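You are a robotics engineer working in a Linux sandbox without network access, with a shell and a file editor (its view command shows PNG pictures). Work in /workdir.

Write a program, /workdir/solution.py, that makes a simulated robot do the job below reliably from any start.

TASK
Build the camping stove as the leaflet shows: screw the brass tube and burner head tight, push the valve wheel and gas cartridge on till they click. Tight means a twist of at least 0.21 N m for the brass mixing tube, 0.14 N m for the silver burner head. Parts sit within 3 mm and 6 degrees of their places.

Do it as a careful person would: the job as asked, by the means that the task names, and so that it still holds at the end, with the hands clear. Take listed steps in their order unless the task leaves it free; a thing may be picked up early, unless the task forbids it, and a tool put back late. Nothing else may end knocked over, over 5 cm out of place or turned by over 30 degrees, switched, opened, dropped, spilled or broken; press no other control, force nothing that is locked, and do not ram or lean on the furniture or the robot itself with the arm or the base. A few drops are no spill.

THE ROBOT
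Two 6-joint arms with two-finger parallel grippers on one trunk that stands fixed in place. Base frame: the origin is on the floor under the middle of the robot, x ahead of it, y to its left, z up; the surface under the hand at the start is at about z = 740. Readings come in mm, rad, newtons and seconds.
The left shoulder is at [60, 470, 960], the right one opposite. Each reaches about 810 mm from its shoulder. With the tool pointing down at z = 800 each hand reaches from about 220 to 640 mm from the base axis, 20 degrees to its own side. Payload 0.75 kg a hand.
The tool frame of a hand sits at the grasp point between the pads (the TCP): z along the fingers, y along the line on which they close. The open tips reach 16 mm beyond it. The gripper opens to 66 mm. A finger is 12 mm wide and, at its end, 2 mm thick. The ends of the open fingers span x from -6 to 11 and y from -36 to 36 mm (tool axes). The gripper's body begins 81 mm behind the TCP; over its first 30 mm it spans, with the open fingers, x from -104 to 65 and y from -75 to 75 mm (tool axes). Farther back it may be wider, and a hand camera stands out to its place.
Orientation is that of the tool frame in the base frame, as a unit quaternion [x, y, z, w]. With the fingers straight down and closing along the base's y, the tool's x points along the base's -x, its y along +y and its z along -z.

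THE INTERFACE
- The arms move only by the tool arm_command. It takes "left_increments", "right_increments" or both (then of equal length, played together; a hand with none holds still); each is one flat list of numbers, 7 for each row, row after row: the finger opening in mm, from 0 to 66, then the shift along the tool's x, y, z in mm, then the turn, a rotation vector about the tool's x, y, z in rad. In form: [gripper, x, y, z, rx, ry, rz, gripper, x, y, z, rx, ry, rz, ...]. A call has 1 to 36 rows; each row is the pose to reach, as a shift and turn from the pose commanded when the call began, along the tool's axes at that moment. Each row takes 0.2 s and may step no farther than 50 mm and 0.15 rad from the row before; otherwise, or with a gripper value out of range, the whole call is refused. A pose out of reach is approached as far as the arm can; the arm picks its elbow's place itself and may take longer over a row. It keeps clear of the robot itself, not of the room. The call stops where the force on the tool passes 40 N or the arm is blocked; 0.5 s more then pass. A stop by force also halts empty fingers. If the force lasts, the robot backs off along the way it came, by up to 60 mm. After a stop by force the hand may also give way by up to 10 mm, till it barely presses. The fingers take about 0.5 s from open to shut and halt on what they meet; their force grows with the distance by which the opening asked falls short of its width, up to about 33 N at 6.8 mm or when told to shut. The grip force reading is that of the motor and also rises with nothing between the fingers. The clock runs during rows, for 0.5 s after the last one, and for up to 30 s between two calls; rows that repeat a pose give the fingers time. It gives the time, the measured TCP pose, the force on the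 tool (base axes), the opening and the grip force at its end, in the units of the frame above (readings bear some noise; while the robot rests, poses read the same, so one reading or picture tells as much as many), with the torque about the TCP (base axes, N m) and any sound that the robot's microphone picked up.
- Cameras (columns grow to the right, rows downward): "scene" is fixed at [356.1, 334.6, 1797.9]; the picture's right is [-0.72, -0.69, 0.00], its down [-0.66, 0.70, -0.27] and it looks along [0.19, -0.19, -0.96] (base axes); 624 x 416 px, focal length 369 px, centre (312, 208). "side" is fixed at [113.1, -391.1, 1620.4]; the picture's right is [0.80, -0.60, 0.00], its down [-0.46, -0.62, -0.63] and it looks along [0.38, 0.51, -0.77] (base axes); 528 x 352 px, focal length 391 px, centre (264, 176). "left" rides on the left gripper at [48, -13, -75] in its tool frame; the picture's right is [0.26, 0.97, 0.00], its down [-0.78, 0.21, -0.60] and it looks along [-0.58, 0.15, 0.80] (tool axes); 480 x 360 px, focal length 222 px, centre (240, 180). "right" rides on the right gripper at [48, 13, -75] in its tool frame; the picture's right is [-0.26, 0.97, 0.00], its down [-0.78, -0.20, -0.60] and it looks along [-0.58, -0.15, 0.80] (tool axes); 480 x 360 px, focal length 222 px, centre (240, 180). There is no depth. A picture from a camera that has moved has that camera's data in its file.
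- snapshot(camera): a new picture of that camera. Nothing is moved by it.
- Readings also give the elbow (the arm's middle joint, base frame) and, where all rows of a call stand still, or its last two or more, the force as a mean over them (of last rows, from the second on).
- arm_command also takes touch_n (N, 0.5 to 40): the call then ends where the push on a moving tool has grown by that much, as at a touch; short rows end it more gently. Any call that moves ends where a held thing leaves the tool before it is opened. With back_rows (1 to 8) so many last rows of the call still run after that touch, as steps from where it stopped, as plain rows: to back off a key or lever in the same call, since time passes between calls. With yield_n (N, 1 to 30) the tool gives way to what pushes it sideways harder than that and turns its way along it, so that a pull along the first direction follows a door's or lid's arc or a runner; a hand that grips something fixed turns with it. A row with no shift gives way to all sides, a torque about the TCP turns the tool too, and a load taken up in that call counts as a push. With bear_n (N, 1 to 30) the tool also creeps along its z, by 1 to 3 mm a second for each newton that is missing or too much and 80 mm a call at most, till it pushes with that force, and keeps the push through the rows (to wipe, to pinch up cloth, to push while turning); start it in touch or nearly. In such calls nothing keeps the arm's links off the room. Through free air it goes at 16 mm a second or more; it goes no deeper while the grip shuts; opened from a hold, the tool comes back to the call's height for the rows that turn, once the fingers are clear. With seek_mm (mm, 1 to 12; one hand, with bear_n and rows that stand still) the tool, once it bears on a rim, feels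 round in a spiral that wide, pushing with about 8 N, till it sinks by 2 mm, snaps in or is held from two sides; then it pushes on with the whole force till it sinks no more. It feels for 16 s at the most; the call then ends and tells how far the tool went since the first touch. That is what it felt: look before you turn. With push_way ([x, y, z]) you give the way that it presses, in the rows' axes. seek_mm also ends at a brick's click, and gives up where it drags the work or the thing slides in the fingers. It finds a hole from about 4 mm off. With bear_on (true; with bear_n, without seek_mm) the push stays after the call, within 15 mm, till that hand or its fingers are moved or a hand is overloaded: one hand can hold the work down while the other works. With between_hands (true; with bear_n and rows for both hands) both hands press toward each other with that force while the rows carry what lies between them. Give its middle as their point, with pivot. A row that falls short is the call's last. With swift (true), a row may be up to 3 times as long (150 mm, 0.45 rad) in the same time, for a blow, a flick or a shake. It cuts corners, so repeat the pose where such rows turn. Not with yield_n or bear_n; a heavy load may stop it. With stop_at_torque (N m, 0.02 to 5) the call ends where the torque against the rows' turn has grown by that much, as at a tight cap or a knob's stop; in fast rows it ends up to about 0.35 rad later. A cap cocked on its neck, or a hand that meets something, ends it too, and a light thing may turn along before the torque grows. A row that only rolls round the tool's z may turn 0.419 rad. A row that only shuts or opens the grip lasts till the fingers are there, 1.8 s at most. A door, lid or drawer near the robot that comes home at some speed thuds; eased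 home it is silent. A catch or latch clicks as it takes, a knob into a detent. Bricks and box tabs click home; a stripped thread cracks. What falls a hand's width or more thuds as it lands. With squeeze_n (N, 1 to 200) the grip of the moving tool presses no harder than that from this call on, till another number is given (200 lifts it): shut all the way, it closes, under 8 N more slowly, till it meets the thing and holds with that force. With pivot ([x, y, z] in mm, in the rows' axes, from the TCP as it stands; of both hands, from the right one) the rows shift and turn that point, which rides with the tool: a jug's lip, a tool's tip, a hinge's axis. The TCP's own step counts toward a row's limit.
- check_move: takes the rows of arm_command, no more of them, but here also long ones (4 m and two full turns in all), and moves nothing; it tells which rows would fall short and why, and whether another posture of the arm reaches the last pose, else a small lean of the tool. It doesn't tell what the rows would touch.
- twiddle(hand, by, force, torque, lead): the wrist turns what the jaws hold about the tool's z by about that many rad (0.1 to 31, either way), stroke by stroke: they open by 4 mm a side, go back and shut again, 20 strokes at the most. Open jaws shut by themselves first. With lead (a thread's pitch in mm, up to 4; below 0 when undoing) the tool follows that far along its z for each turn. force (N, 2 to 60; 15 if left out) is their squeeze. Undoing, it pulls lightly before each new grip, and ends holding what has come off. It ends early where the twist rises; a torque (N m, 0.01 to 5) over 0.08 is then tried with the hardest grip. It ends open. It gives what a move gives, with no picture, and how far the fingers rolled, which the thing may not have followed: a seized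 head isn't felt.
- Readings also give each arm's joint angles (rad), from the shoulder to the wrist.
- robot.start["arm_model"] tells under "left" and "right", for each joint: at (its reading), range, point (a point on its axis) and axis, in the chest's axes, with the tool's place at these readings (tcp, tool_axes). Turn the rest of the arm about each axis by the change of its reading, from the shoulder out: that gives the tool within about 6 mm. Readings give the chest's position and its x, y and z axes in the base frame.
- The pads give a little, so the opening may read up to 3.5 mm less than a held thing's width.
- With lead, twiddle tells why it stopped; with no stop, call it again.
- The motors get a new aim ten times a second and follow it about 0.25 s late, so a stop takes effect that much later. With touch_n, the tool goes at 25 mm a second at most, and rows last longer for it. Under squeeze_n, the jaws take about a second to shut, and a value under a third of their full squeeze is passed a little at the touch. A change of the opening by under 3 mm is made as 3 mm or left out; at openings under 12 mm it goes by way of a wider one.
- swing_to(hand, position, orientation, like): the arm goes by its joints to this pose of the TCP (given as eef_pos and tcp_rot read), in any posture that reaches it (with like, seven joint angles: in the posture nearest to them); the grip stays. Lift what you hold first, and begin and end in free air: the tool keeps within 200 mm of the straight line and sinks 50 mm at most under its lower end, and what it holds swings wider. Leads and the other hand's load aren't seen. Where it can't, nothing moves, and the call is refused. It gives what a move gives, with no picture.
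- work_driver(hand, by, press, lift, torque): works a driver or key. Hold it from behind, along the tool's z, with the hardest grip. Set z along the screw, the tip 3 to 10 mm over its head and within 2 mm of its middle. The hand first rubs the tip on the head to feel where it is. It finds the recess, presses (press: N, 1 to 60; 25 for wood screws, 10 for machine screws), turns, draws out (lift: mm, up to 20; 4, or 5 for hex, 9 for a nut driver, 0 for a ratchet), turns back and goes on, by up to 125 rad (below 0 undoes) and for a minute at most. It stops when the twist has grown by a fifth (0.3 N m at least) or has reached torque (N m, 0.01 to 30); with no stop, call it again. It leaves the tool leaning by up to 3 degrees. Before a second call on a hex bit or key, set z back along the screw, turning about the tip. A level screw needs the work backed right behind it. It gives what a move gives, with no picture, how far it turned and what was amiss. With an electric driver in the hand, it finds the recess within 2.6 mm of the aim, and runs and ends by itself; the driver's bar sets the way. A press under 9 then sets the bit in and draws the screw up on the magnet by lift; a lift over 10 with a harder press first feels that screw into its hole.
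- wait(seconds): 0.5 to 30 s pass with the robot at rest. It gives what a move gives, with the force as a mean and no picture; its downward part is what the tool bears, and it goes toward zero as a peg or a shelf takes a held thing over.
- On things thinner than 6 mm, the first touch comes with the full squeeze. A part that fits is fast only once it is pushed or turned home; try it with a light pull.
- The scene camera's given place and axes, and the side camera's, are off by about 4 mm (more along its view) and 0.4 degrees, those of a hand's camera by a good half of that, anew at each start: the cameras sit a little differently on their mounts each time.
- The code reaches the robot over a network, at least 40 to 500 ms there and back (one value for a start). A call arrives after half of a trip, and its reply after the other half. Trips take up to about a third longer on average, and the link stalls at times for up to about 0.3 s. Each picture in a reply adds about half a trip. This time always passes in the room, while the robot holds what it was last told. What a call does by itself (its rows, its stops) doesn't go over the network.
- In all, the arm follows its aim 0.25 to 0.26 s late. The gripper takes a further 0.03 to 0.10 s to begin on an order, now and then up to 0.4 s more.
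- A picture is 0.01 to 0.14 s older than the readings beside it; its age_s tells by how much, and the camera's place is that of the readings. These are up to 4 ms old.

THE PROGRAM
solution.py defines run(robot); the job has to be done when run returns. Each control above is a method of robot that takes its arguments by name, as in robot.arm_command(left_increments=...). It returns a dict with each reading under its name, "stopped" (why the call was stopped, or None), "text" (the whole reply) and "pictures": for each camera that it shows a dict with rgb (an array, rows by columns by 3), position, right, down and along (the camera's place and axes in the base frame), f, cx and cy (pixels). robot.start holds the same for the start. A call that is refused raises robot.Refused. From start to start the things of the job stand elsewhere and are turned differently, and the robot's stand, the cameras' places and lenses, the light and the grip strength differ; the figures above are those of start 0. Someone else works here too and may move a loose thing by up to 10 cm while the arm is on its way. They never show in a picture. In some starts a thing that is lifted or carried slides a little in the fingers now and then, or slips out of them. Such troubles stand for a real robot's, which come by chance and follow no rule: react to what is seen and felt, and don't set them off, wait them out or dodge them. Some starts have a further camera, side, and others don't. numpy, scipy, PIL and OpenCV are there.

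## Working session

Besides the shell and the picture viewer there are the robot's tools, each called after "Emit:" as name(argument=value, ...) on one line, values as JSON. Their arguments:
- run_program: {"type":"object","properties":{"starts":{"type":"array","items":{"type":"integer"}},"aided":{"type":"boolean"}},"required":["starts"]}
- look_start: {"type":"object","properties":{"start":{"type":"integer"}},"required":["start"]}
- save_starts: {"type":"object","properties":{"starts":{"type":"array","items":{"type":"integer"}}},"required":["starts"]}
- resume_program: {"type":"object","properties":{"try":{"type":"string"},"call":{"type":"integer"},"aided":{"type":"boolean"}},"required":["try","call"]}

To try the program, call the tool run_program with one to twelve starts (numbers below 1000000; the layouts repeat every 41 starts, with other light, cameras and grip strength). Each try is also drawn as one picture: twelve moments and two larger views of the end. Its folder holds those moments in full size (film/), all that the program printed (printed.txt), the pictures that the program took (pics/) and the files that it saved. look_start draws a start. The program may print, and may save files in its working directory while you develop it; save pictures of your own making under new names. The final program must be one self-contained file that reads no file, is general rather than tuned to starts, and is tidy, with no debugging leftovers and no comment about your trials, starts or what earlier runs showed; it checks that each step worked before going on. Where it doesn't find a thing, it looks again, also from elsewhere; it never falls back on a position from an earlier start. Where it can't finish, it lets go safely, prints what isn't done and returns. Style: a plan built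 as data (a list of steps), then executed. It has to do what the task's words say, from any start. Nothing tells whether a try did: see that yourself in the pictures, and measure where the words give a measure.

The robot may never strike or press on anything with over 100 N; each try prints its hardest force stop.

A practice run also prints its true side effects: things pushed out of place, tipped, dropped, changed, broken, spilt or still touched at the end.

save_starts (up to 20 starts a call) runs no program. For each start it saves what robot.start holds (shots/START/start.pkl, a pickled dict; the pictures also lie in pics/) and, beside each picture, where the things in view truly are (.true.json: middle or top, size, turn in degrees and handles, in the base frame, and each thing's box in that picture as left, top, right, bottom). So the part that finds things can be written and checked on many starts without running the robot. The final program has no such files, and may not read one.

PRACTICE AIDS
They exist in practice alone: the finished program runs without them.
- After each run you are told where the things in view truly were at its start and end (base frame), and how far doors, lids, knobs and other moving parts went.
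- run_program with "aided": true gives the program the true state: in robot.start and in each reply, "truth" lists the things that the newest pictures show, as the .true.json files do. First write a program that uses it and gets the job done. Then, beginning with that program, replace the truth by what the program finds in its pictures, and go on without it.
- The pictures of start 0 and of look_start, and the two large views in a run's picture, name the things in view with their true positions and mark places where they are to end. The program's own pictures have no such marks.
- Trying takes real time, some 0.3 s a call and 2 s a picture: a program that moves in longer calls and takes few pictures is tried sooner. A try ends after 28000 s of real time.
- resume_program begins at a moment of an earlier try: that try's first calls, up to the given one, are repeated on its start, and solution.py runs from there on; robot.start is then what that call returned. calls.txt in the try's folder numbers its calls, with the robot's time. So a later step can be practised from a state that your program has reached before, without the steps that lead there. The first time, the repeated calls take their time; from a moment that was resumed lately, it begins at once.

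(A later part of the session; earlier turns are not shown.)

```bash
cd /workdir; cat src/i_skill.py
```

```text
# ---------------------------------------------------------------- taking and carrying
STAGE = np.array([350.0, 0, 930])  # where one hand shows a part to the other, in the base frame


class Carrier:
    """Takes parts, passes them on and sets them down."""

    def __init__(self, robot):
        self.robot, self.bench = robot, Bench(robot)
        self.things, self.planner, self.finder = self.bench.things, Planner(self.bench), Finder(self.bench)

    def hover(self, arm, T, near=None):
        """Takes a hand through free air to a pose, in a posture like near."""
        if arm.held and arm.held.shape is CARTRIDGE:
            arm.haul()
        q = arm.solve(T, near)
        try:
            if q is None:
                raise Trouble(f"the {arm.side} hand can't reach that far")
            self.bench.travel(arm, q)
        except Trouble:
            self.planner.awkward += [(arm, near)] * (near is not None)
            raise

    def pick(self, thing, way):
        """Takes a part in the planned way: from where it stands, or from the other hand."""
        arm, giver, out = way.arm, thing.holder, way_out(thing)
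        if giver is arm:
            return
        self.seize(thing, way)
        if giver:
            self.withdraw(giver, SORTS[thing.shape].opening)
            self.bench.park(giver)
        elif SORTS[thing.shape].flat:  # straight out from between its neighbours
            arm.glide(pose(3 * out) @ arm.tool(), partly=True, pace=0.4, free=False)
        elif thing.shape is not CARTRIDGE or arm.chain.stretch(arm.chain.tool(arm.q)) < 545:
            arm.glide(pose(out) @ arm.tool(), pace=0.4, free=False)
        NOTE("lifted", thing.T[2, 3], arm.gap)

    def seize(self, thing, way):
        """Shuts a hand on a part."""
        arm, bench, sort, giver = way.arm, self.bench, SORTS[thing.shape], thing.holder
        thing.relabel(way.turn)
        if not giver:
            bench.park(bench.other(arm))
        arm.opening = sort.opening
        self.hover(arm, thing.T @ way.grasp @ shift(z=-45), way.q)
        for back in (12, 0) if sort.flat else (20, 8, 0):
            picture = bench.look(arm)
            # A plate shows only its edge from here; the fingers will set it straight.
            if not sort.flat and not bench.measure(arm, picture, thing, sort.doubt, least=0.35):
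                thing.lose()
                raise Trouble(f"the {thing.name} isn't where it was")
            arm.glide(thing.T @ way.grasp @ shift(z=-back), pace=0.5)
        arm.settle(thing.T @ way.grasp)
        arm.grip(0)
        NOTE("pick", arm.side, thing.name, "gap", arm.gap, "off", gap(thing.T @ way.grasp, arm.tool()) * [1, 1, 1, 57, 57, 57])
        arm.least_gap = max(0.25, sort.width - 4.5)
        if not arm.least_gap < arm.gap < sort.width + 2:
            if not giver:
                thing.lose()
            raise Trouble(f"the fingers shut to {arm.gap:.0f} mm on the {thing.name}")
        self.take(arm, thing)

    def take(self, arm, thing):
        """Notes that the hand holds a part, which the fingers have centred and set straight."""
        rest = inv(arm.tool()) @ thing.T
        held = put(inv(rest), PADS) * [SORTS[thing.shape].flat, 0, 1]
        at = put(rest, held) * [1, 0, 1]
        rest = pose(R=rot(np.cross(rest[:3, 1] * np.sign(rest[1, 1]), EY))) @ rest
        rest[:3, 3] += at - put(rest, held)
        thing.bearer, thing.rest, thing.misses, arm.held = arm, rest, [], thing
        thing.cov = self.in_hand(thing, 0.6, 0.8)

    def in_hand(self, thing, slide, swing):
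        """The doubt about a held part that may slide (mm) and swing (degrees) between the pads."""
        return carried(spread(slide, 0.2, slide, 0.3, swing, 0.3), pose(-PADS) @ thing.rest)

    def check_hold(self, arm, picture, slide=1.2):
        """Sees how the held part sits in the fingers: about as it did, or slid. A plate shows only its edge."""
        thing = arm.held
        doubts = [(0.3, 0.4)] if SORTS[thing.shape].flat else [(slide, 2.5), (4, 7)]
        self.bench.measure(arm, picture, thing, *[self.in_hand(thing, *doubt) for doubt in doubts], least=0.33)

    def show(self, thing):
        """Holds a plate up for the other hand's camera, which sees its face, and so how it sits in the fingers."""
        bench, arm = self.bench, thing.holder
        other, point = bench.other(arm), put(inv(arm.board), STAGE)
        tool = pose(point) @ turn(EZ, arm.bearing(point)) @ turn(EY, -0.75) @ DOWN @ shift(z=-25)
        self.hover(arm, tool @ turn(EZ, 0.55 * np.sign(other.chain.shoulder[1])))
        bench.look(arm)
        other.opening = 66.0
        self.hover(other, other.viewing(point, other.bearing(point), 0.65, 205, 140))
        picture, across = bench.look(other), spread(0.8, 0.8, 0.8, 0.4, 0.4, 0.4)
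        doubts = [thing.cov + self.in_hand(thing, slide, 2.5 * slide) for slide in (0.5, 1.5, 5)]
        fit = max((bench.fit(other, picture, thing, cov=doubt + 2 * across) for doubt in doubts), key=lambda fit: fit.merit)
        TRACE("shown", other, fit)
        if fit.support > 0.45:
            doubt = min(doubts, key=lambda d: fit.x @ np.linalg.solve(d + across, fit.x) + np.linalg.slogdet(d + across)[1])
            gain = doubt @ np.linalg.inv(doubt + across + fit.cov)
            NOTE("  shown", [d is doubt for d in doubts].index(True), gain @ fit.x * [1, 1, 1, 57, 57, 57])
            thing.rest, thing.cov = thing.rest @ nudge(gain @ fit.x), doubt - gain @ doubt
            if doubt is not doubts[0]:
                thing.misses = []
        bench.park(other)

    def withdraw(self, arm, opening):
        """Opens the hand and backs it away; off the cartridge, which it barely clears, squarely and in short steps."""
        arm.held = None
        arm.relax()
        arm.grip(opening)
        PEEK(self, arm, "open")
        start = tool = arm.tool()
        can = self.things["cartridge"].T
        if CARTRIDGE.distance(put(inv(can) @ tool, [PADS]), 5) < 5:
            away = unit(can[:3, 2] * (can[:3, 2] @ tool[:3, 2]) - tool[:3, 2])
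            for far in range(3, 31, 3):
                tool = pose(away * far) @ start
                arm.settle(tool, slack=(1.5, 0.4, 1.5), tries=3)
                NOTE("  step", far, gap(tool, arm.tool()) * [1, 1, 1, 57, 57, 57], arm.sounds)
        arm.glide(tool @ shift(z=-45), partly=True, pace=0.5, free=False)

    def let_go(self, thing, bearer, cov, T):
        arm = thing.holder
        thing.lay(bearer, cov, T)
        self.withdraw(arm, SORTS[thing.shape].opening)

    def set_down(self, thing, way):
        """Stands the held part on the board."""
        arm = way.arm
        self.hover(arm, pose(LIFT) @ way.T @ inv(thing.rest), way.q)
        self.check_hold(arm, self.bench.look(arm))
        arm.glide(shift(z=5) @ way.T @ inv(thing.rest), pace=0.5)
        for depth in (3, 6, 9):
            arm.glide(shift(z=-depth) @ way.T @ inv(thing.rest), pace=0.25, free=False)
            if thing.T[2, 3] - way.T[2, 3] > 2 - depth:
                break
        NOTE("set down", thing.name, gap(way.T, thing.T))
        if thing.T[2, 3] - way.T[2, 3] > 6 and not SORTS[thing.shape].flat:
            self.planner.blocked.append((way.T[:3, 3], 90))
            raise Trouble(f"the {thing.name} doesn't come down on the board")
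        self.let_go(thing, None, spread(2, 2, 0.2, 0.2, 0.2, 2), pose([*thing.T[:2, 3], way.T[2, 3]], way.T[:3, :3]))

    def pass_on(self, thing, giving, taking):
        """Hands a part from one hand to the other."""
        self.hover(giving.arm, giving.T @ inv(thing.rest), giving.q)
        self.check_hold(giving.arm, self.bench.look(giving.arm))
        self.pick(thing, taking)

    def fetch(self, thing, seat):
        """Gets a part into a hand that can bring it to its seat; gives the way to hold it there."""
        planner, flat = self.planner, SORTS[thing.shape].flat
        sets = planner.options(thing, seat.T, seat.out)
        for way in sets.values():
            way.cost += 2.5 * (flat and blind(way.grasp))
        for patience in (3, 50, 50, 50, 50):
            if flat and thing.holder:
                self.show(thing)
            takes = planner.takes(thing)
            if not takes or not sets:
                break
            cost, take, way = planner.direct(takes, planner.carries(thing, seat.T, seat.out) if thing.holder else sets)
            if cost > patience + easiest(takes) + easiest(sets):
                relay, first, stop = (planner.meeting if flat else planner.halt)(thing, takes, sets)
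                NOTE("relay", relay, "direct", cost)
                if relay + 1 < cost:
                    self.pick(thing, first)
                    if flat:
                        self.pass_on(thing, *stop)
                    else:
                        self.set_down(thing, stop)
                    continue
            if not take:
                break
            NOTE("direct", cost, "stretch", way.arm.chain.stretch(way.arm.chain.tool(way.q)), "tilt", np.arccos(-way.grasp[2, 2]) / DEG, "lean", way.lean[0, 2] / DEG)
            if thing.holder:
                return way
            self.pick(thing, take)
        raise Trouble(f"no hand can bring the {thing.name} to its place")


# ---------------------------------------------------------------- fitting parts together
NESTED = spread(0.7, 0.7, 0.4, 0.15, 0.15, 0.5)
JOLTED = spread(2, 2, 2, 2.5, 1, 1.5)


class Seat:
    """Where a part belongs on its bearer. It meets the rim that high (mm along z), and is inside below that.

    coaxing lists the moves that lead it over the rim: to a depth (with a turn), or with a force.
    play is how far (degrees) it may lean to one side; not to two at once.
    """

    def __init__(self, bearer, rest, rim, inside, coaxing, play=5.3):
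        self.bearer, self.rest, self.rim, self.inside = bearer, rest, rim, inside
        self.coaxing, self.play = coaxing, play
        self.lift, self.lean = LIFT * (1 - self.T[2, 2]), np.eye(4)
        self.out = self.T[:3, 2] * (rim + 8) + self.lift

    @property
    def T(self):
        return self.bearer.T @ self.rest

    def at(self, spot, height, angle=0.0):
        """The pose of a part on its way in: at a spot beside the axis, at a height, turned by an angle."""
        return self.T @ shift(*spot, height) @ turn(EZ, angle) @ self.lean

    def contains(self, thing, reach=None):
        return np.linalg.norm(gap(self.T, thing.T)[:3]) < (reach or self.rim)

    def holds(self, off, lenience):
        """Whether a part that is off its seat by this shift and turn counts as sitting right."""
        lean = np.abs(off[3:5]) / DEG / self.play
        return (np.abs(off[:3]) < lenience * np.array([2.5, 2.5, 2.0])).all() and lean.max() < 1.42 * lenience \
            and np.hypot(*lean.clip(0, 1)) < 0.87 + 0.26 * lenience


class Fitter(Carrier):
    """Leads parts into their seats and brings them home."""

    def sight(self, arm, seat):
        """Looks where the stove is; gives the picture."""
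        bench = self.bench
        picture = bench.look(arm)
        bench.measure(arm, picture, self.things["body"], NESTED, JOLTED, least=0.4)
        if seat.bearer.shape is DISH:
            bench.measure(arm, picture, seat.bearer, spread(0.2, 0.2, 0.1, 0.1, 0.1, 0.5), least=0.4)
        return picture

    def toward(self, thing, seat, aim, height, angle=0.0, **options):
        """Brings the held part to a spot beside its seat's axis; gives where it is then."""
        thing.holder.glide(seat.at(aim, height, angle) @ inv(thing.rest), partly=True, **options)
        NOTE("  toward", aim, height, "->", gap(seat.T, thing.T) * [1, 1, 1, 57, 57, 57], thing.holder.reading("wrist_force"))
        return gap(seat.T, thing.T)[:3]

    def push(self, thing, seat, force, down=0.0):
        """Pushes the held part along its seat's axis with a force, and down with another; gives where it is then."""
        arm, at = thing.holder, gap(seat.T, thing.T)
        q = arm.solve(seat.at(at[:2] / 2, at[2] - 1) @ inv(thing.rest), arm.q)
        point = put(thing.rest, put(inv(thing.rest), PADS) * EZ)
        arm.bear(arm.q if q is None else q, -force * seat.T[:3, 2] - down * EZ, point)
        NOTE("  push", force, down, "->", gap(seat.T, thing.T) * [1, 1, 1, 57, 57, 57], arm.reading("wrist_force"), arm.reading("moment"))
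        return gap(seat.T, thing.T)[:3]

    def gate(self, thing, way, seat):
        """The tool's pose from which the held part goes straight toward its seat; as far out as is easy."""
        arm = way.arm
        for far in (60, 45, 30, 16):
            T = pose(seat.lift) @ seat.at((0, 0), seat.rim + far) @ inv(thing.rest)
            q = arm.solve(T, way.q)
            if q is not None and self.planner.strain(arm, q) < self.planner.strain(arm, way.q) + 1 \
                    and self.bench.clearance(arm, q, load=(thing.shape, thing.rest)) > 7:
                break
        return T

    def likeliest(self, thing):
        """Where the seat's axis most likely lies, given the spots at which the part has stood on the rim."""
        spots, play = lattice((-6, 6), (-6, 6), 0, 0.25)[..., :2], np.array([1.7 if SORTS[thing.shape].flat else 1.2, 1.2])
        odds = (1 + ((spots / play) ** 2).sum(2)) ** -2
        for at in thing.misses:
            odds *= 1 - 0.65 * np.exp(-(((spots - at) / play) ** 4).sum(2))
        return spots.reshape(-1, 2)[cv2.GaussianBlur(odds, (0, 0), 3.5).argmax()]

    def insert(self, thing, way, seat):
        """Leads the held part into its seat. Where it stands on the rim, the next likeliest spot is tried."""
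        arm, flat, drift = way.arm, SORTS[thing.shape].flat, np.zeros(2)
        thing.relabel(inv(way.turn))
        seat.lean = way.lean
        self.hover(arm, self.gate(thing, way, seat), way.q)
        self.check_hold(arm, self.sight(arm, seat))
        self.toward(thing, seat, drift, seat.rim + 10, pace=0.4)
        for n in range(2 if flat else 8):
            aim, stops = self.likeliest(thing), []
            self.toward(thing, seat, aim - drift, seat.rim + 5, pace=0.3)
            self.check_hold(arm, self.sight(arm, seat), 0.4 if n else 1.2)
            arm.settle(seat.at(aim - drift, seat.rim + 3), thing.rest, slack=(0.6, 0.45, 1.5))
            NOTE("  try", n, aim, drift, gap(seat.T, thing.T)[:3])
            for kind, amount, angle in seat.coaxing:
                if kind == "depth":
                    stops.append(self.toward(thing, seat, aim - drift, seat.rim - amount, angle, pace=0.2, free=False))
                else:
                    stops.append(self.push(thing, seat, amount, seat.lift[2] / 7))
                if stops[-1][2] < seat.inside:
                    # A plate may have gone down beside its socket.
                    if not flat or abs(stops[-1][1]) < 2.7:
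                        return
                    break
            thing.misses += [at[:2] for at in stops]
            drift = (drift + 0.4 * (stops[0][:2] - aim).clip(-2, 2)).clip(-2, 2)
            arm.relax()
            self.toward(thing, seat, stops[0][:2] / (1 + flat), seat.rim + 11, pace=0.4, free=False)
            if flat and abs(stops[-1][2] - seat.rim) > 2.5:  # it has moved in the fingers
                break
        raise Trouble(f"the {thing.name} doesn't go into its seat")

    def hold(self, thing):
        """Sees to it that a hand holds a part where it is."""
        if not thing.holder:
            ways = self.planner.options(thing, thing.T, 0 * LIFT).values()
            if not ways:
                raise Trouble(f"no hand gets at the {thing.name}")
            way = min(ways, key=lambda way: way.cost)
            self.seize(thing, way)
            thing.relabel(inv(way.turn))

    def leave(self, thing, seat):
        """Lets go of a part in its seat, and sees that it stays there; if in doubt, from other sides too."""
        arm = thing.holder
        self.let_go(thing, seat.bearer, SORTS[thing.shape].doubt, seat.T)
        found = [self.seat_fit(arm, self.sight(arm, seat), thing, seat)]
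        if found[0] is None or not seat.holds(found[0], 1.5):
            found = self.look_round(arm, {thing: seat})[thing]
        if not self.judge(thing, seat, found):
            raise Trouble(f"the {thing.name} doesn't sit right")

    def seat_fit(self, arm, picture, thing, seat):
        """How far a part is off its seat by a picture, or None; a plate has the play to lean to either side."""
        pivot, flat = shift(z=4), SORTS[thing.shape].flat
        doubt = carried(spread(0.6, 0.4, 1 if flat else 2.5, 1.5, 4, 1.0), inv(pivot))
        fits = [self.bench.fit(arm, picture, thing, seat.T @ pivot @ turn(EX, lean * DEG) @ inv(pivot), doubt)
                for lean in ((-4.5, 0, 4.5) if flat else (0,))]
        fit = max(fits, key=lambda fit: fit.support)
        TRACE(thing.name, arm, fit)
        NOTE("seated", thing.name, gap(seat.T, arm.camera() @ fit.T) * [1, 1, 1, 57, 57, 57], np.sqrt(np.diag(fit.cov)[[2, 4]]) * [1, 57], fit.support)
        return gap(seat.T, arm.camera() @ fit.T) if fit.support > 0.42 and fit.count > 20 else None

    def look_round(self, arm, seats):
        """Looks at some parts in their seats from above and from two sides; gives what each view tells of each."""
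        bench, found = self.bench, {thing: [] for thing in seats}
        point = np.mean([seat.T[:3, 3] for seat in seats.values()], 0) + [0, 0, 30]
        bench.park(bench.other(arm))
        arm.opening = 66.0
        for heading, tilt in ((0.8, 0.2), (0, -0.4), (-0.8, 0.2)):
            if bench.visit(arm, point, heading, tilt, 190):
                picture = self.sight(arm, next(iter(seats.values())))
                for thing, seat in seats.items():
                    found[thing].append(self.seat_fit(arm, picture, thing, seat))
        return found

    def judge(self, thing, seat, found):
        """Notes where a part is by some views, and tells whether it sits right."""
        seen = [off for off in found if off is not None]
        if not seen:
            thing.lose()
            return False
        off = np.median(seen, 0)
        thing.lay(seat.bearer, spread(0.4, 0.4, 0.4, 1, 1, 0.5), seat.T @ nudge(off))
        NOTE("judged", thing.name, off * [1, 1, 1, 57, 57, 57], len(seen))
        return seat.holds(off, 1 if len(seen) > 1 else 1.5)

    def lay_in(self, thing, seat):
        """Lets a part down to the floor of its seat, and sets it straight there."""
        self.hold(thing)
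        if SORTS[thing.shape].flat:
            for depth in (1, 3):
                if self.toward(thing, seat, gap(seat.T, thing.T)[:2] / 3, -depth, pace=0.2, free=False)[2] < 2:
                    break
        else:
            self.push(thing, seat, 5)
        self.leave(thing, seat)

    def screw_on(self, thing, seat, thread, twist, least):
        """Stands a part on its thread and screws it down, if possible to twist, and at least to least (N m)."""
        if thing.holder:
            self.push(thing, seat, 5)
            self.let_go(thing, seat.bearer, spread(0.3, 0.3, 1, 0.3, 0.3, 0.01), seat.T @ shift(z=thread))
        reached = self.screw(thing, seat, twist)
        NOTE("most", reached)
        if reached < least:
            raise Trouble(f"the {thing.name} has only come to {reached:.2f} N m")
        thing.lay(seat.bearer, FIRM, seat.T)

    def swing(self, arm, axis, tool, start, end, **options):
        """Takes the tool round the z axis of a frame, between two angles from its pose tool."""
        q, path = arm.q, []
        for angle in np.linspace(start, end, int(abs(end - start) / 0.05) + 2)[1:]:
            q = arm.solve(axis @ turn(EZ, angle) @ inv(axis) @ tool, q)
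            if q is None:
                break
            path.append(q)
        if path:
            arm.follow(path, **options)

    def twist(self, arm):
        """The twist that the hand puts on an upright part: the torque on its last joint, less the friction."""
        along = arm.chain.tool(arm.q)[:3, 2]
        torques = [arm.reading("moment") @ along]
        while abs(np.mean(torques)) > 0.15 + 0.025 * len(torques) and len(torques) < 6:
            arm.note(self.robot.wait(seconds=0.5))
            torques.append(arm.reading("moment") @ along)
        return (np.mean(torques) * np.sign(along[2]) - 0.04) / abs(along[2])

    def screw(self, thing, seat, goal):
        """Turns a part that stands on its thread, stroke by stroke, till the twist is goal; gives the most that it was."""
        sort, bench = SORTS[thing.shape], self.bench
        _, way, span = self.planner.stroke(thing)
        if way is None:
            raise Trouble(f"no hand can turn the {thing.name}")
        arm, most, spent = way.arm, 0.0, 0.0
        NOTE("stroke", arm.side, span, "tilt", np.arccos(-way.grasp[2, 2]) / DEG, way.q)
        bench.park(bench.other(arm))
        arm.opening = sort.opening
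        self.hover(arm, way.T @ way.grasp @ shift(z=-15), way.q)
        for _ in range(int(45 / span)):
            if not bench.measure(arm, self.sight(arm, seat), thing, spread(0.2, 0.2, 1, 0.3, 0.3, 0.01), least=0.33):
                thing.lose()
                raise Trouble(f"the {thing.name} isn't on its thread")
            height, axis = gap(seat.T, thing.T)[2], pose(thing.T[:3, 3])
            tool = axis @ way.turn @ way.grasp
            arm.glide(tool, pace=0.4)
            arm.settle(tool)
            arm.grip(0)
            angle = twist = 0.0
            while angle < span and most < goal:
                step = min(1.0 if height > 3 else 0.15 if twist > 0.09 else 0.35, span - angle + 1e-6)
                self.swing(arm, axis, shift(z=-3 if height > 1.5 else -1) @ tool, -angle, -angle - step, pace=0.6, free=False)
                angle, twist = angle + step, self.twist(arm)
                NOTE("   turn", angle, "h", height, "twist", twist, "lag", (arm.aim - arm.q - arm.lag[:, 0])[5] * 1e3, gap(axis @ turn(EZ, -angle) @ inv(axis) @ tool, arm.tool())[:3], arm.reading("wrist_force"))
                spent += step * (twist > 0.12)
                if height < 2.8 or spent > 1.5:
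                    most = max(most, twist)
            arm.relax()
            arm.grip(sort.opening)
            if most >= goal or spent > 3:
                break
            self.swing(arm, axis, shift(z=1) @ tool, -angle, 0)
        self.withdraw(arm, sort.opening)
        return most

    def click_on(self, thing, seat):
        """Leaves the wheel on its stem and pushes it home."""
        if thing.holder:
            self.toward(thing, seat, (0, 0), -1, pace=0.2, free=False)
            self.let_go(thing, seat.bearer, FIRM, seat.T)
        if not self.bench.snapped():
            self.thumb(thing, seat)
        if not self.bench.snapped():
            raise Trouble(f"the {thing.name} doesn't click")
        thing.lay(seat.bearer, FIRM, seat.T)
        self.bed(seat)

    def thumb(self, thing, seat):
        """Pushes on the wheel's top with shut fingers till it snaps.

        The stove gives way till its gas socket rests on the board, and is eased back afterward.
        """
        way = min(self.planner.options(thing, thing.T, 0 * LIFT).values(), key=lambda way: way.cost, default=None)
        if way is None:
            raise Trouble(f"no hand can push the {thing.name}")
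        arm, R, hinge = way.arm, (way.T @ way.grasp)[:3, :3], seat.bearer.T @ shift(0, -50, 4)
        tip = np.array([3.2 - np.clip(30 * R[2, 0], -5.7, 5.7), 0, 17])

        def touching(lean, depth):
            top = put(hinge @ turn(EX, lean * DEG) @ inv(hinge) @ thing.T, (0, 0, 16.85 - depth))
            return pose(top - R @ tip, R)

        self.bench.park(self.bench.other(arm))
        arm.opening = SORTS[thing.shape].opening
        self.hover(arm, touching(0, -25), way.q)
        if not self.bench.measure(arm, self.sight(arm, seat), thing, spread(0.5, 0.5, 1.5, 0.5, 0.5, 0.01), least=0.3):
            thing.lose()
            raise Trouble(f"the {thing.name} isn't on its stem")
        arm.grip(0)
        arm.glide(touching(0, -5), pace=0.4)
        arm.settle(touching(0, -5))
        with suppress(Stopped):
            for lean in (0, 3, 6, 9):
                arm.glide(touching(lean, 2), pace=0.2, free=False)
            q = arm.q
            for force in range(12, 40, 3):
                if not self.bench.snapped():
                    arm.bear(q, rot(EX * 5 * DEG) @ -EZ * force, tip)
                    NOTE("  thumb", force, gap(arm.tool(q), arm.tool())[:3], arm.reading("wrist_force"))
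        arm.relax()
        for lean, depth in ((6, -1), (3, -1), (0, -1), (0, -30)):
            arm.glide(touching(lean, depth), pace=0.2 if depth > -5 else 0.5, free=False)

    def bed(self, seat):
        """Sees that the stove has come down level in its nest; if it has stuck, presses on the dish's far side."""
        bench, arm, body = self.bench, self.bench.left, seat.bearer
        bench.park(bench.right)
        arm.opening = 66.0
        bench.visit(arm, np.array([0, 10, 30]), -0.4, 0.2, 200)
        bench.measure(arm, bench.look(arm), body, JOLTED, least=0.4)
        NOTE("bed", gap(np.eye(4), body.T) * [1, 1, 1, 57, 57, 57])
        if body.T[2, 1] > 1.3 * DEG:
            spot = put(body.T, (0, 46, 53))
            tools = (pinch(spot, -tilt * DEG, arm.bearing(spot)) for tilt in range(0, 41, 10))
            tool = min(tools, key=lambda T: self.planner.strain(arm, arm.solve(shift(z=-10) @ T)))
            arm.opening = 0.0
            self.hover(arm, shift(z=30) @ tool)
            with suppress(Stopped):
                for height in (4, -8, -16):
                    arm.glide(shift(z=height) @ tool, pace=0.3, free=height > 0)
                    NOTE("  press", height, arm.tool()[:3, 3] - tool[:3, 3], arm.reading("wrist_force"))
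            arm.relax()
            arm.glide(shift(z=30) @ tool, pace=0.4, free=False)
            raise Trouble("the stove had stuck aslant in its nest")

    def plug_in(self, thing, seat):
        """Pushes the cartridge till it snaps home, and lays it on the board.

        It is held down meanwhile, or it would prise the stove up out of its nest.
        """
        self.hold(thing)
        for force in (8, 11, 14, *range(17, 46, 4)):
            if self.bench.snapped() or gap(seat.T, thing.T)[2] < -10:
                break
            with suppress(Stopped):
                self.push(thing, seat, force, max(3.5, force / 4))
        if not self.bench.snapped():
            raise Trouble(f"the {thing.name} doesn't click")
        PEEK(self, thing.holder, "snapped")
        for force, down in ((2, 12), (0, 12), (0, 4)):
            self.push(thing, seat, force, down)
        PEEK(self, thing.holder, "eased")
        self.leave(thing, seat)
        if not self.bench.snapped():
            raise Trouble(f"the {thing.name} has come off again")
        if abs(seat.bearer.T[2, 1]) > 1.2 * DEG:
            raise Trouble("the stove has stuck aslant in its nest")
```

```bash
cd /workdir; cat src/f_bench.py; cat src/x_dev.py src/e14.py src/e19.py src/e20.py
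```

```text
# ---------------------------------------------------------------- the bench
def spread(x, y, z, rx, ry, rz):
    """Covariance of a pose from its standard deviations (mm and degrees)."""
    return np.diag([x, y, z, rx * DEG, ry * DEG, rz * DEG]) ** 2


def carried(cov, T):
    """A pose covariance in the axes of a frame that has the pose T in the former one."""
    R, (x, y, z) = T[:3, :3], T[:3, 3]
    A = block_diag(R.T, R.T)
    A[:3, 3:] = -R.T @ np.array([[0, -z, y], [z, 0, -x], [-y, x, 0]])
    return A @ cov @ A.T


FIRM = spread(0.1, 0.1, 0.1, 0.1, 0.1, 0.1)


class Thing:
    """A thing with its pose on what bears it: the board, another thing, or a hand."""

    def __init__(self, name, shape, T, landmark=False, lost=False):
        self.name, self.shape, self.landmark = name, shape, landmark
        self.bearer, self.rest, self.cov, self.lost = None, T, FIRM, lost
        self.misses = []  # spots beside its seat's axis at which it has stood on the rim

    @property
    def holder(self):
        return self.bearer if isinstance(self.bearer, Arm) else None

    @property
    def T(self):
        if self.bearer is None:
            return self.rest
        return (self.holder.tool() if self.holder else self.bearer.T) @ self.rest

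    @property
    def spot(self):
        """The point of the board under the thing's middle."""
        return put(self.T, self.shape.ball[0]) * [1, 1, 0]

    @property
    def height(self):
        """How far the thing's lowest point is above the board."""
        return put(self.T, self.shape.skin)[:, 2].min()

    def within(self, other):
        """Whether this is the other thing or is borne by it."""
        return self is other or isinstance(self.bearer, Thing) and self.bearer.within(other)

    def lay(self, bearer, cov, T=None):
        T = self.T if T is None else T
        self.bearer, self.rest, self.cov, self.lost = bearer, np.eye(4), cov, False
        self.rest = inv(self.T) @ T

    def lose(self):
        """Notes that the thing has to be looked for; till then it counts as lying under its last place."""
        self.lay(None, spread(5, 5, 1, 1, 1, 5), shift(z=-self.height) @ self.T)
        self.lost = True

    def relabel(self, S):
        """Counts the thing as turned by S, which leaves it looking the same."""
        self.rest, self.cov = self.rest @ S, carried(self.cov, S)


class Bench:
    """What is known of the things, and the means to look at them and to keep clear of them."""

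    def __init__(self, robot):
        self.robot, self.sounds = robot, []
        self.arms = self.left, self.right = [Arm(robot, side, self.sounds) for side in ("left", "right")]
        self.things = {}
        self.add("table", TABLE, np.eye(4))
        self.add("leaflet", LEAFLET, np.eye(4))
        self.add("board", BOARD, np.eye(4), landmark=True)
        self.add("body", BODY, np.eye(4), landmark=True)
        self.add("cartridge", CARTRIDGE, shift(115, -141.9, 32.5) @ turn(EX, np.pi / 2))
        for name, shape in (("dish", DISH), ("tube", TUBE), ("head", HEAD), ("wheel", WHEEL)):
            self.add(name, shape, shift(z=-500), lost=True)
        for k, T in enumerate(PETAL_RACKS):
            self.add(f"petal {k + 1}", PETAL, T @ turn(EX, 2.16 * DEG), landmark=True)
        for k, T in enumerate(ARM_RACKS):
            self.add(f"pot arm {k + 1}", POT_ARM, T @ turn(EX, 2.4 * DEG), landmark=True)

    def add(self, name, *args, **options):
        self.things[name] = Thing(name, *args, **options)

    def other(self, arm):
        return self.left if arm is self.right else self.right

    def shift_board(self, T):
        """Notes where the board lies in the base frame."""
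        for arm in self.arms:
            arm.board = pose(T[:3, 3], rot(EZ * rotvec(T)[2]))

    @contextmanager
    def supposing(self, places):
        """Lets the planning go on as if some loose things had other poses."""
        before = {thing: thing.rest for thing in places}
        try:
            for thing, T in places.items():
                thing.rest = T
            yield
        finally:
            for thing, T in before.items():
                thing.rest = T

    def snapped(self):
        """Whether a catch has been heard to take, and not to come undone since."""
        return self.sounds[-1:] == ["snap"]

    # Looking.
    def picture(self, camera):
        return Picture(self.robot.snapshot(camera=camera)["pictures"][camera])

    def screens(self, arm, without):
        back = inv(arm.camera())
        screens = [(shape(round(a.gap)), back @ a.tool(), 1.5)
                   for shape, a in ((finger_shape, arm), (hand_shape, self.other(arm)))]
        for thing in self.things.values():
            if thing not in without and thing.shape not in (TABLE, LEAFLET):
                doubt = np.sqrt(np.trace(thing.cov[:3, :3]))
                screens.append((thing.shape, back @ thing.T, -0.15 if doubt < 1 else min(doubt, 4)))
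        return screens

    def look(self, arm):
        """Takes a picture with the hand's camera and learns from the landmarks where the hand is."""
        picture = self.picture(arm.side)
        arm.q = arm.chain.solve(picture.given @ inv(arm.mount), arm.q)
        landmarks = [thing for thing in self.things.values() if thing.landmark]
        shape = Shape(2.5)
        for thing in landmarks:
            shape.add(thing.shape, thing.T)
        J = arm.expect()
        blur = carried(spread(0.1, 0.1, 0.2, 0.04, 0.04, 0.04), inv(arm.camera()))
        fit = Fit(picture, shape, inv(arm.camera()), J @ arm.cov @ J.T + blur, self.screens(arm, landmarks))
        fit.search(1200).refine()
        picture.located = fit.support > 0.5 and fit.count > 40 and fit.surprise < 6
        if picture.located:
            arm.learn(fit, J)
        TRACE("look", arm, fit)
        return picture

    def fit(self, arm, picture, thing, T=None, cov=None):
        """Fits a thing, with all that it bears, to the hand's picture, near where it is expected."""
        T, cov = thing.T if T is None else T, thing.cov if cov is None else cov
        parts = [part for part in self.things.values() if part.within(thing)]
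        shape = Shape(thing.shape.step)
        for part in parts:
            shape.add(part.shape, inv(thing.T) @ part.T)
        wide, narrow = (Fit(picture, shape, inv(arm.camera()) @ T, cov, self.screens(arm, parts)) for _ in range(2))
        # Print and clutter may lead the coarse search astray.
        return max(wide.search().refine(), narrow.search(blurs=[1.5]).refine(), key=lambda fit: fit.merit)

    def measure(self, arm, picture, thing, *doubts, least=0.55):
        """Corrects a thing's pose from the hand's picture; tells whether it was there.

        Each further doubt is granted only if it leads to a clearly better fit.
        """
        best = None
        for doubt in doubts:
            if best is None or best.support < 0.68:
                fit = self.fit(arm, picture, thing, cov=thing.cov + doubt)
                TRACE(thing.name, arm, fit)
                if fit.count >= 15 and fit.support > (best.support + 0.07 if best else least):
                    best = fit
        if best:
            thing.rest, thing.cov = thing.rest @ nudge(best.x), best.cov
        return bool(best)

    # Keeping clear.
    def clearance(self, arm, q, opening=None, load=None, ignore=(), limit=30.0):
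        """The least distance from the arm, and from a load (shape, pose in the tool), to other things."""
        T = arm.tool(q)
        bodies = [(hand_shape(round(arm.opening if opening is None else opening)), T)]
        if load:
            bodies.append((load[0], T @ load[1]))
        others = [(thing.shape, thing.T) for thing in self.things.values()
                  if thing not in ignore and thing.bearer is not arm]
        other = self.other(arm)
        if other not in ignore:
            others.append((hand_shape(round(other.gap), 25), other.tool()))
        frames = [inv(arm.board) @ F for F in arm.chain.frames(q)]
        links = np.linspace(frames[2][:3, 3], frames[4][:3, 3], 16)
        for shape, S in others:
            for body, B in bodies:
                limit = apart(body, B, shape, S, limit)
            limit = min(limit, shape.distance(put(inv(S), links), limit + 32) - 32)
        return limit

    def clear(self, arm, a, b, margin):
        """Whether the straight way between two postures keeps the margin, or gains it from its ends."""
        load = arm.held and (arm.held.shape, arm.held.rest)
        length = np.abs(b - a) @ [650, 650, 500, 250, 250, 110]
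        ends = [self.clearance(arm, q, load=load, limit=margin) for q in (a, b)]
        done = 0.0
        while done < length:
            wanted = min(margin, *(end - 2 + 0.06 * max(0, far - 60) for end, far in zip(ends, (done, length - done))))
            room = self.clearance(arm, a + (b - a) * done / length, load=load, limit=margin + 60)
            if room < wanted:
                return False
            done += max(12, 1.5 * (room - wanted))
        return True

    def detours(self, arm, q):
        """Postures by way of which a hand may leave or reach the posture q; the nearest first."""
        T = arm.tool(q)
        ways = [-T[:3, 2], EZ] + ([(T @ arm.held.rest)[:3, 2]] if arm.held else [])
        near = [arm.solve(pose(way * far) @ T, q) for far in (30, 55, 100) for way in ways]
        near += [q + [0, -k * share, k * (share - 1), 0, k, 0] for k in (0.12, 0.3, 0.5) for share in (1, 1.6)]
        return sorted((p for p in near if p is not None), key=lambda p: np.abs(p - q).sum())

    def route(self, arm, goal, margin=20):
        """A way through free air to a posture: straight, or with a detour at either end."""
        rng, ends = np.random.default_rng(2), []
        for q in (arm.q, goal):
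            near = self.detours(arm, q)
            near += [near[rng.integers(len(near))] + rng.normal(0, [0.1, 0.15, 0.2, 0.2, 0.3, 0.2]) for _ in range(25)]
            ends.append([tuple(q)] + [tuple(p) for p in near if arm.chain.easy(p)])

        @lru_cache(None)
        def clear(a, b):
            return a == b or self.clear(arm, np.array(a), np.array(b), margin)

        for i, j in sorted(np.ndindex(*map(len, ends)), key=sum)[:300]:
            up, down = ends[0][i], ends[1][j]
            if clear(ends[0][0], up) and clear(down, ends[1][0]) and clear(up, down):
                NOTE("route", i, j) if i + j > 8 else None
                return np.array(list(dict.fromkeys([ends[0][0], up, down, ends[1][0]])))
        raise Trouble(f"there is no free way for the {arm.side} hand")

    def travel(self, arm, goal):
        stops = self.route(arm, goal)
        arm.follow([q for a, b in zip(stops, stops[1:]) for q in np.linspace(a, b, 9)[1:]])

    def park(self, arm):
        """Takes a hand up and out to its own side, where it hides nothing from the fixed cameras."""
        if np.abs(arm.parking - arm.q).max() > 0.1:
            self.travel(arm, arm.parking)

    def viewpoint(self, arm, point, heading, tilt, distance, row=100):
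        """The posture in which the camera sees a point from that far, or None."""
        q = arm.solve(arm.viewing(point, heading, tilt, distance, row))
        load = arm.held and (arm.held.shape, arm.held.rest)
        return q if q is not None and self.clearance(arm, q, load=load) > 15 else None

    def visit(self, arm, point, heading, tilt, distance):
        """Goes to see a point about from there (heading is off the shoulder's bearing); tells whether it can."""
        views = (self.viewpoint(arm, point, arm.bearing(point) + heading * share, tilt + more, distance + farther)
                 for farther in (0, 60) for share in (1, 0.7, 0.4) for more in np.arange(0, 1.1, 0.2))
        q = next((q for q in views if q is not None), None)
        if q is not None:
            self.travel(arm, q)
        return q is not None


import pickle, time, traceback, builtins
_NF=[]
def say(*a):
    if not _NF: _NF.append(open('notes.txt','w'))
    builtins.print(*a,file=_NF[0],flush=True)
LOG=[]; VERB=[1]; TAG=['']; BENCH=[None]; CLOCK=dict(calls=0.,pics=0.)
np.set_printoptions(precision=2,suppress=True,linewidth=170)
def TRACE(tag,arm,fit):
    say(f'  {arm.side[0] if arm else "-"} {tag} n{fit.count} sup{fit.support:.2f} z{fit.surprise:.1f}',np.r_[fit.x[:3],fit.x[3:]/DEG] if tag!='look' else (lambda g:np.r_[g[:3],g[3:]/DEG])(gap(inv(fit.start),inv(fit.T))),f'#{len(LOG)-hasattr(fit.picture,"rec")}')
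    p=fit.picture; B=BENCH[0]
    if not hasattr(p,'rec'):
        p.rec=dict(rgb=p.rgb,f=p.f,fits=[],tag=TAG[0],given=p.given,t=now(),side=None); LOG.append(p.rec)
    if arm: p.rec.update(side=arm.side,q=arm.q,gap=arm.gap,cam=arm.camera(),tool=arm.tool(),otool=B.other(arm).tool(),ogap=B.other(arm).gap,things={n:t.T for n,t in B.things.items()},error=arm.error)
    p.rec['fits'].append((tag,fit.T,fit.linear(*fit.visible())[0].astype(np.float32) if fit.count>0 else np.zeros((0,2)),fit.support))
def now(): return max(x.reply["time_s"] for x in BENCH[0].arms)
def NOTE(*a):
    if a[0]=='STEP': TAG[0]=a[1]; checkpoint(WORKER[0],a[1].replace(' ',''))
    say(f'[{now():.0f}]',*[np.round(x,2) if isinstance(x,float) else x for x in a])
def PEEK(W,arm,what):
    if TAG[0]!='cartridge': return
    B=W.bench; p=B.picture(arm.side); t=B.things['cartridge']; b=B.things['body']; seat=Seat(b,*PLAN[-1].seat)
    f=B.fit(arm,p,t,cov=spread(2,3,2,3,2,.01)); g=B.fit(arm,p,b,cov=spread(1,1,2,2,1,1)); TRACE('peek',arm,f); TRACE('peekbody',arm,g)
    NOTE('peek',what,'can',gap(seat.T,arm.camera()@f.T)[:5]*[1,1,1,57,57],'body',gap(np.eye(4),arm.camera()@g.T)*[1,1,1,57,57,57],'gap',arm.gap,arm.reading('gripper_force'),'tool',arm.tool()[:3,3])
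class Counted:
    def __init__(s,r): s._r=r; s.n=0; s.start=r.start; s.Refused=r.Refused
    def __getattr__(s,k):
        f=getattr(s._r,k)
        def g(*a,**kw):
            t=time.monotonic(); out=f(*a,**kw); s.n+=1; CLOCK['pics' if k=='snapshot' else 'calls']+=time.monotonic()-t
            o=[l for l in out.get('text','').split('\n') if not l.startswith(('left_','right_','chest','time')) and 'joints allow' not in l and 'stops so far' not in l and l.strip()] if k!='snapshot' else []
            if o: say(f'  !! call {s.n} {k} t={out.get("time_s")}',o)
            return out
        return g
def _ids(): return {k:v for k,v in globals().items() if isinstance(v,(Shape,type))}
DONE=set(); WORKER=[None]
def checkpoint(W,name):
    while name in DONE: name+='+'
    DONE.add(name); ids={id(v):k for k,v in _ids().items()}; ids[id(W.robot)]='ROBOT'
    class P(pickle.Pickler):
        def persistent_id(s,o): return ids.get(id(o))
    P(open(f'ck_{name}.pkl','wb')).dump((W,W.robot.n)); say('CHECKPOINT',name,'call',W.robot.n)
def resume(robot,run,name):
    import glob
    ids=_ids(); ids['ROBOT']=robot
    class U(pickle.Unpickler):
        def persistent_load(s,k): return ids[k]
    W,n=U(open(glob.glob(f'/workdir/runs/{run}*/ck_{name}.pkl')[0],'rb')).load(); robot.n=n; BENCH[0]=W.bench; WORKER[0]=W
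    return W
_init=Carrier.__init__
def _i(s,r): _init(s,r); BENCH[0]=s.bench; WORKER[0]=s
Carrier.__init__=_i
SENT=[]; _send=Arm.send
def _s(s,aims,**k):
    try: _send(s,aims,**k)
    finally: SENT.append(dict(tag=TAG[0],side=s.side,q=s.q,aim=aims[-1],F=s.reading('wrist_force'),M=s.reading('moment'),held=s.held and s.held.name,stop=s.reply['stopped'],t=s.reply['time_s'],hold=s.holding(s.q),band=s.lag[:,1].copy()))
Arm.send=_s
final_run=run
def run(robot):
    R=Counted(robot); t0=time.monotonic()
    try: main(R)
    except Exception as e: say(traceback.format_exc()); print('CRASH',repr(e)[:200])
    pickle.dump(LOG,open('log.pkl','wb')); pickle.dump(SENT,open('sent.pkl','wb'))
    say('real',time.monotonic()-t0,'cpu',time.process_time(),CLOCK,'calls',R.n,'pics',len(LOG))
main=final_run
def main(robot):
    Builder.make_room=lambda s:None
    loc=Finder.locate; Finder.locate=lambda s,t:None
    W=Builder(robot); B=W.bench; W.prepare(); Finder.locate=loc
    step=PLAN[-1]; th=W.things['cartridge']
    W.attempt(lambda:W.carry_out(step),step)
    NOTE('AGAIN'); seat=W.seat(step)
    try:
        W.hold(th)
        for F in (4,8,14,18,22,26,30):
            if W.push(th,seat,F)[1]>5: break
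            if F in (18,30): PEEK(W,th.holder,'hard')
        W.plug_in(th,seat)
    except Trouble as t: NOTE('TROUBLE',t)
    W.clear_away()
def main(robot):
    W=resume(robot,'042_start449','inside'); B=W.bench; TAG[0]='cartridge'
    step=PLAN[-1]; th=W.things['cartridge']; seat=W.seat(step); arm=th.holder
    for force in (8, 11, 14, *range(17, 46, 4)):
        try: W.push(th, seat, force, max(3.5, force / 4))
        except Stopped as t: NOTE('EXP',force,gap(seat.T,th.T)*[1,1,1,57,57,57],arm.reply.get('right_mean force'),B.sounds)
    PEEK(W,arm,'end')
    for force, down in ((2, 12), (0, 4)): W.push(th, seat, force, down)
    PEEK(W,arm,'eased')
```

```bash
cd /workdir; ls runs | tail -14; d=$(ls -d runs/046*628*); grep -n -E "pull|TROUBLE|!!" $d/notes.txt | cut -c1-260 | head -40; cat t47.py; cat ed.py
```

```text
044_start449
045_start449
046_start618
046_start621
046_start628
046_start636
046_start639
046_start643
046_start647
046_start649
046_start650
046_start651
046_start653
046_start654
24:[258] pull 3.0 44.39 [-0.11  0.05  0.    0.    0.    0.03] [-0.23  0.24 -1.26 -0.13 -0.01 -0.14] [ 3.4  5.1 10.7]
26:[260] pull 5.13 44.38 [-0.14  0.05  0.01  0.    0.    0.03] [-0.83 -0.37 -1.55 -1.28  0.61 -0.14] [25.   7.5  0.6]
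28:[263] pull 7.45 44.31 [-0.22 -0.    0.01  0.    0.01  0.04] [-0.94 -0.58 -1.66 -1.52  0.69 -0.01] [28.3  9.4  1.3]
30:[265] pull 9.8 44.24 [-0.3  -0.01  0.02  0.    0.01  0.05] [-1.03 -0.72 -1.61 -1.52  0.69 -0.03] [23.9  7.4  2.7]
32:[268] pull 12.09 43.96 [-0.57  0.03  0.04  0.    0.01  0.06] [-1.15 -1.06 -1.62 -1.57  0.57 -0.19] [30.4  9.6  4. ]
34:[270] pull 13.17 41.28 [-3.44 -0.13  0.04  0.    0.01  0.38] [-1.56 -5.41 -1.28 -0.93  0.2  -0.09] [22.2  7.8  7.1]
36:[273] pull 14.43 38.87 [-6.02 -0.21  0.06  0.01  0.01  0.67] [-1.93 -9.18 -0.91 -0.8   0.4  -0.38] [29.  12.2  7.3]
38:[276] pull 15.6 36.41 [-8.65 -0.41  0.09  0.01  0.02  0.95] [ -2.72 -13.2   -0.46  -0.8    0.47  -0.61] [25.3 10.8  8.5]
40:[278] pull 16.55 33.59 [-11.63  -0.82   0.11   0.01   0.02   1.26] [ -3.24 -17.96  -0.02  -0.89   0.47  -0.85] [28.4 13.   9.8]
42:[281] pull 17.69 30.97 [-14.44  -1.     0.14   0.01   0.02   1.58] [ -4.19 -22.05   0.32  -1.5    0.42  -1.24] [33.2 14.1 10.3]
44:[283] pull 18.87 28.58 [-16.98  -1.21   0.17   0.01   0.02   1.85] [ -4.63 -26.08   0.85  -1.51   0.4   -1.35] [32.5 15.6 13.2]
45:  !! call 87 arm_command t=285.5 ['stopped in row 3 (left hand): the force on the tool passed its limit at 40 N (the readings are from after the stop); the commanded pose is now the measured one']
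47:[286] TROUBLE the left hand was stopped: stopped in row 3 (left hand): the force on the tool passed its limit at 40 N (the readings are from after the stop); the commanded pose is now the measured one
50:  !! call 98 arm_command t=304.4 ['stopped in row 5 (left hand): the force on the tool passed its limit at 40 N (the readings are from after the stop); the commanded pose is now the measured one']
51:[304] TROUBLE the left hand was stopped: stopped in row 5 (left hand): the force on the tool passed its limit at 40 N (the readings are from after the stop); the commanded pose is now the measured one
54:  !! call 108 arm_command t=322.8 ['stopped in row 5 (left hand): the force on the tool passed its limit at 41 N (the readings are from after the stop); the commanded pose is now the measured one']
55:[323] TROUBLE the left hand was stopped: stopped in row 5 (left hand): the force on the tool passed its limit at 41 N (the readings are from after the stop); the commanded pose is now the measured one
58:  !! call 118 arm_command t=342.9 ['stopped in row 4 (left hand): the force on the tool passed its limit at 40 N (the readings are from after the stop); the commanded pose is now the measured one']
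59:[343] TROUBLE the left hand was stopped: stopped in row 4 (left hand): the force on the tool passed its limit at 40 N (the readings are from after the stop); the commanded pose is now the measured one
62:  !! call 127 arm_command t=360.9 ['stopped in row 5 (left hand): the force on the tool passed its limit at 46 N (the readings are from after the stop); the commanded pose is now the measured one']
63:[361] TROUBLE the left hand was stopped: stopped in row 5 (left hand): the force on the tool passed its limit at 46 N (the readings are from after the stop); the commanded pose is now the measured one
66:  !! call 136 arm_command t=379.6 ['stopped in row 6 (left hand): the force on the tool passed its limit at 45 N (the readings are from after the stop); the commanded pose is now the measured one']
67:[380] TROUBLE the left hand was stopped: stopped in row 6 (left hand): the force on the tool passed its limit at 45 N (the readings are from after the stop); the commanded pose is now the measured one
70:  !! call 145 arm_command t=397.9 ['stopped in row 6 (left hand): the force on the tool passed its limit at 40 N (the readings are from after the stop); the commanded pose is now the measured one']
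71:[398] TROUBLE the left hand was stopped: stopped in row 6 (left hand): the force on the tool passed its limit at 40 N (the readings are from after the stop); the commanded pose is now the measured one
from dv import *
import sys
run,t0,t1=sys.argv[1],float(sys.argv[2]),float(sys.argv[3])
S=pickle.load(open(rundir(run)+'/sent.pkl','rb'))
for s in S:
    if t0<=s['t']<=t1: print(f"{s['t']:.0f}",s['side'][0],'q',np.round(s['q'],3),'aim-q',np.round((s['aim']-s['q'])*1e3).astype(int),'hold-q',np.round((s['hold']-s['q'])*1e3).astype(int),'band',np.round(s['band']*1e3).astype(int),np.round(s['F']),'STOP' if s['stop'] else '')
def _p(f): return '/workdir/src/'+f+('' if f.endswith('.py') else '.py')
def sub(f,a,b,n=1):
    f=_p(f); s=open(f).read(); assert s.count(a)>=1,(f,a); open(f,'w').write(s.replace(a,b,n))
def between(f,a,b,new):
    f=_p(f); s=open(f).read(); i=s.index(a); j=s.index(b,i) if b else len(s); open(f,'w').write(s[:i]+new+s[j:])
```

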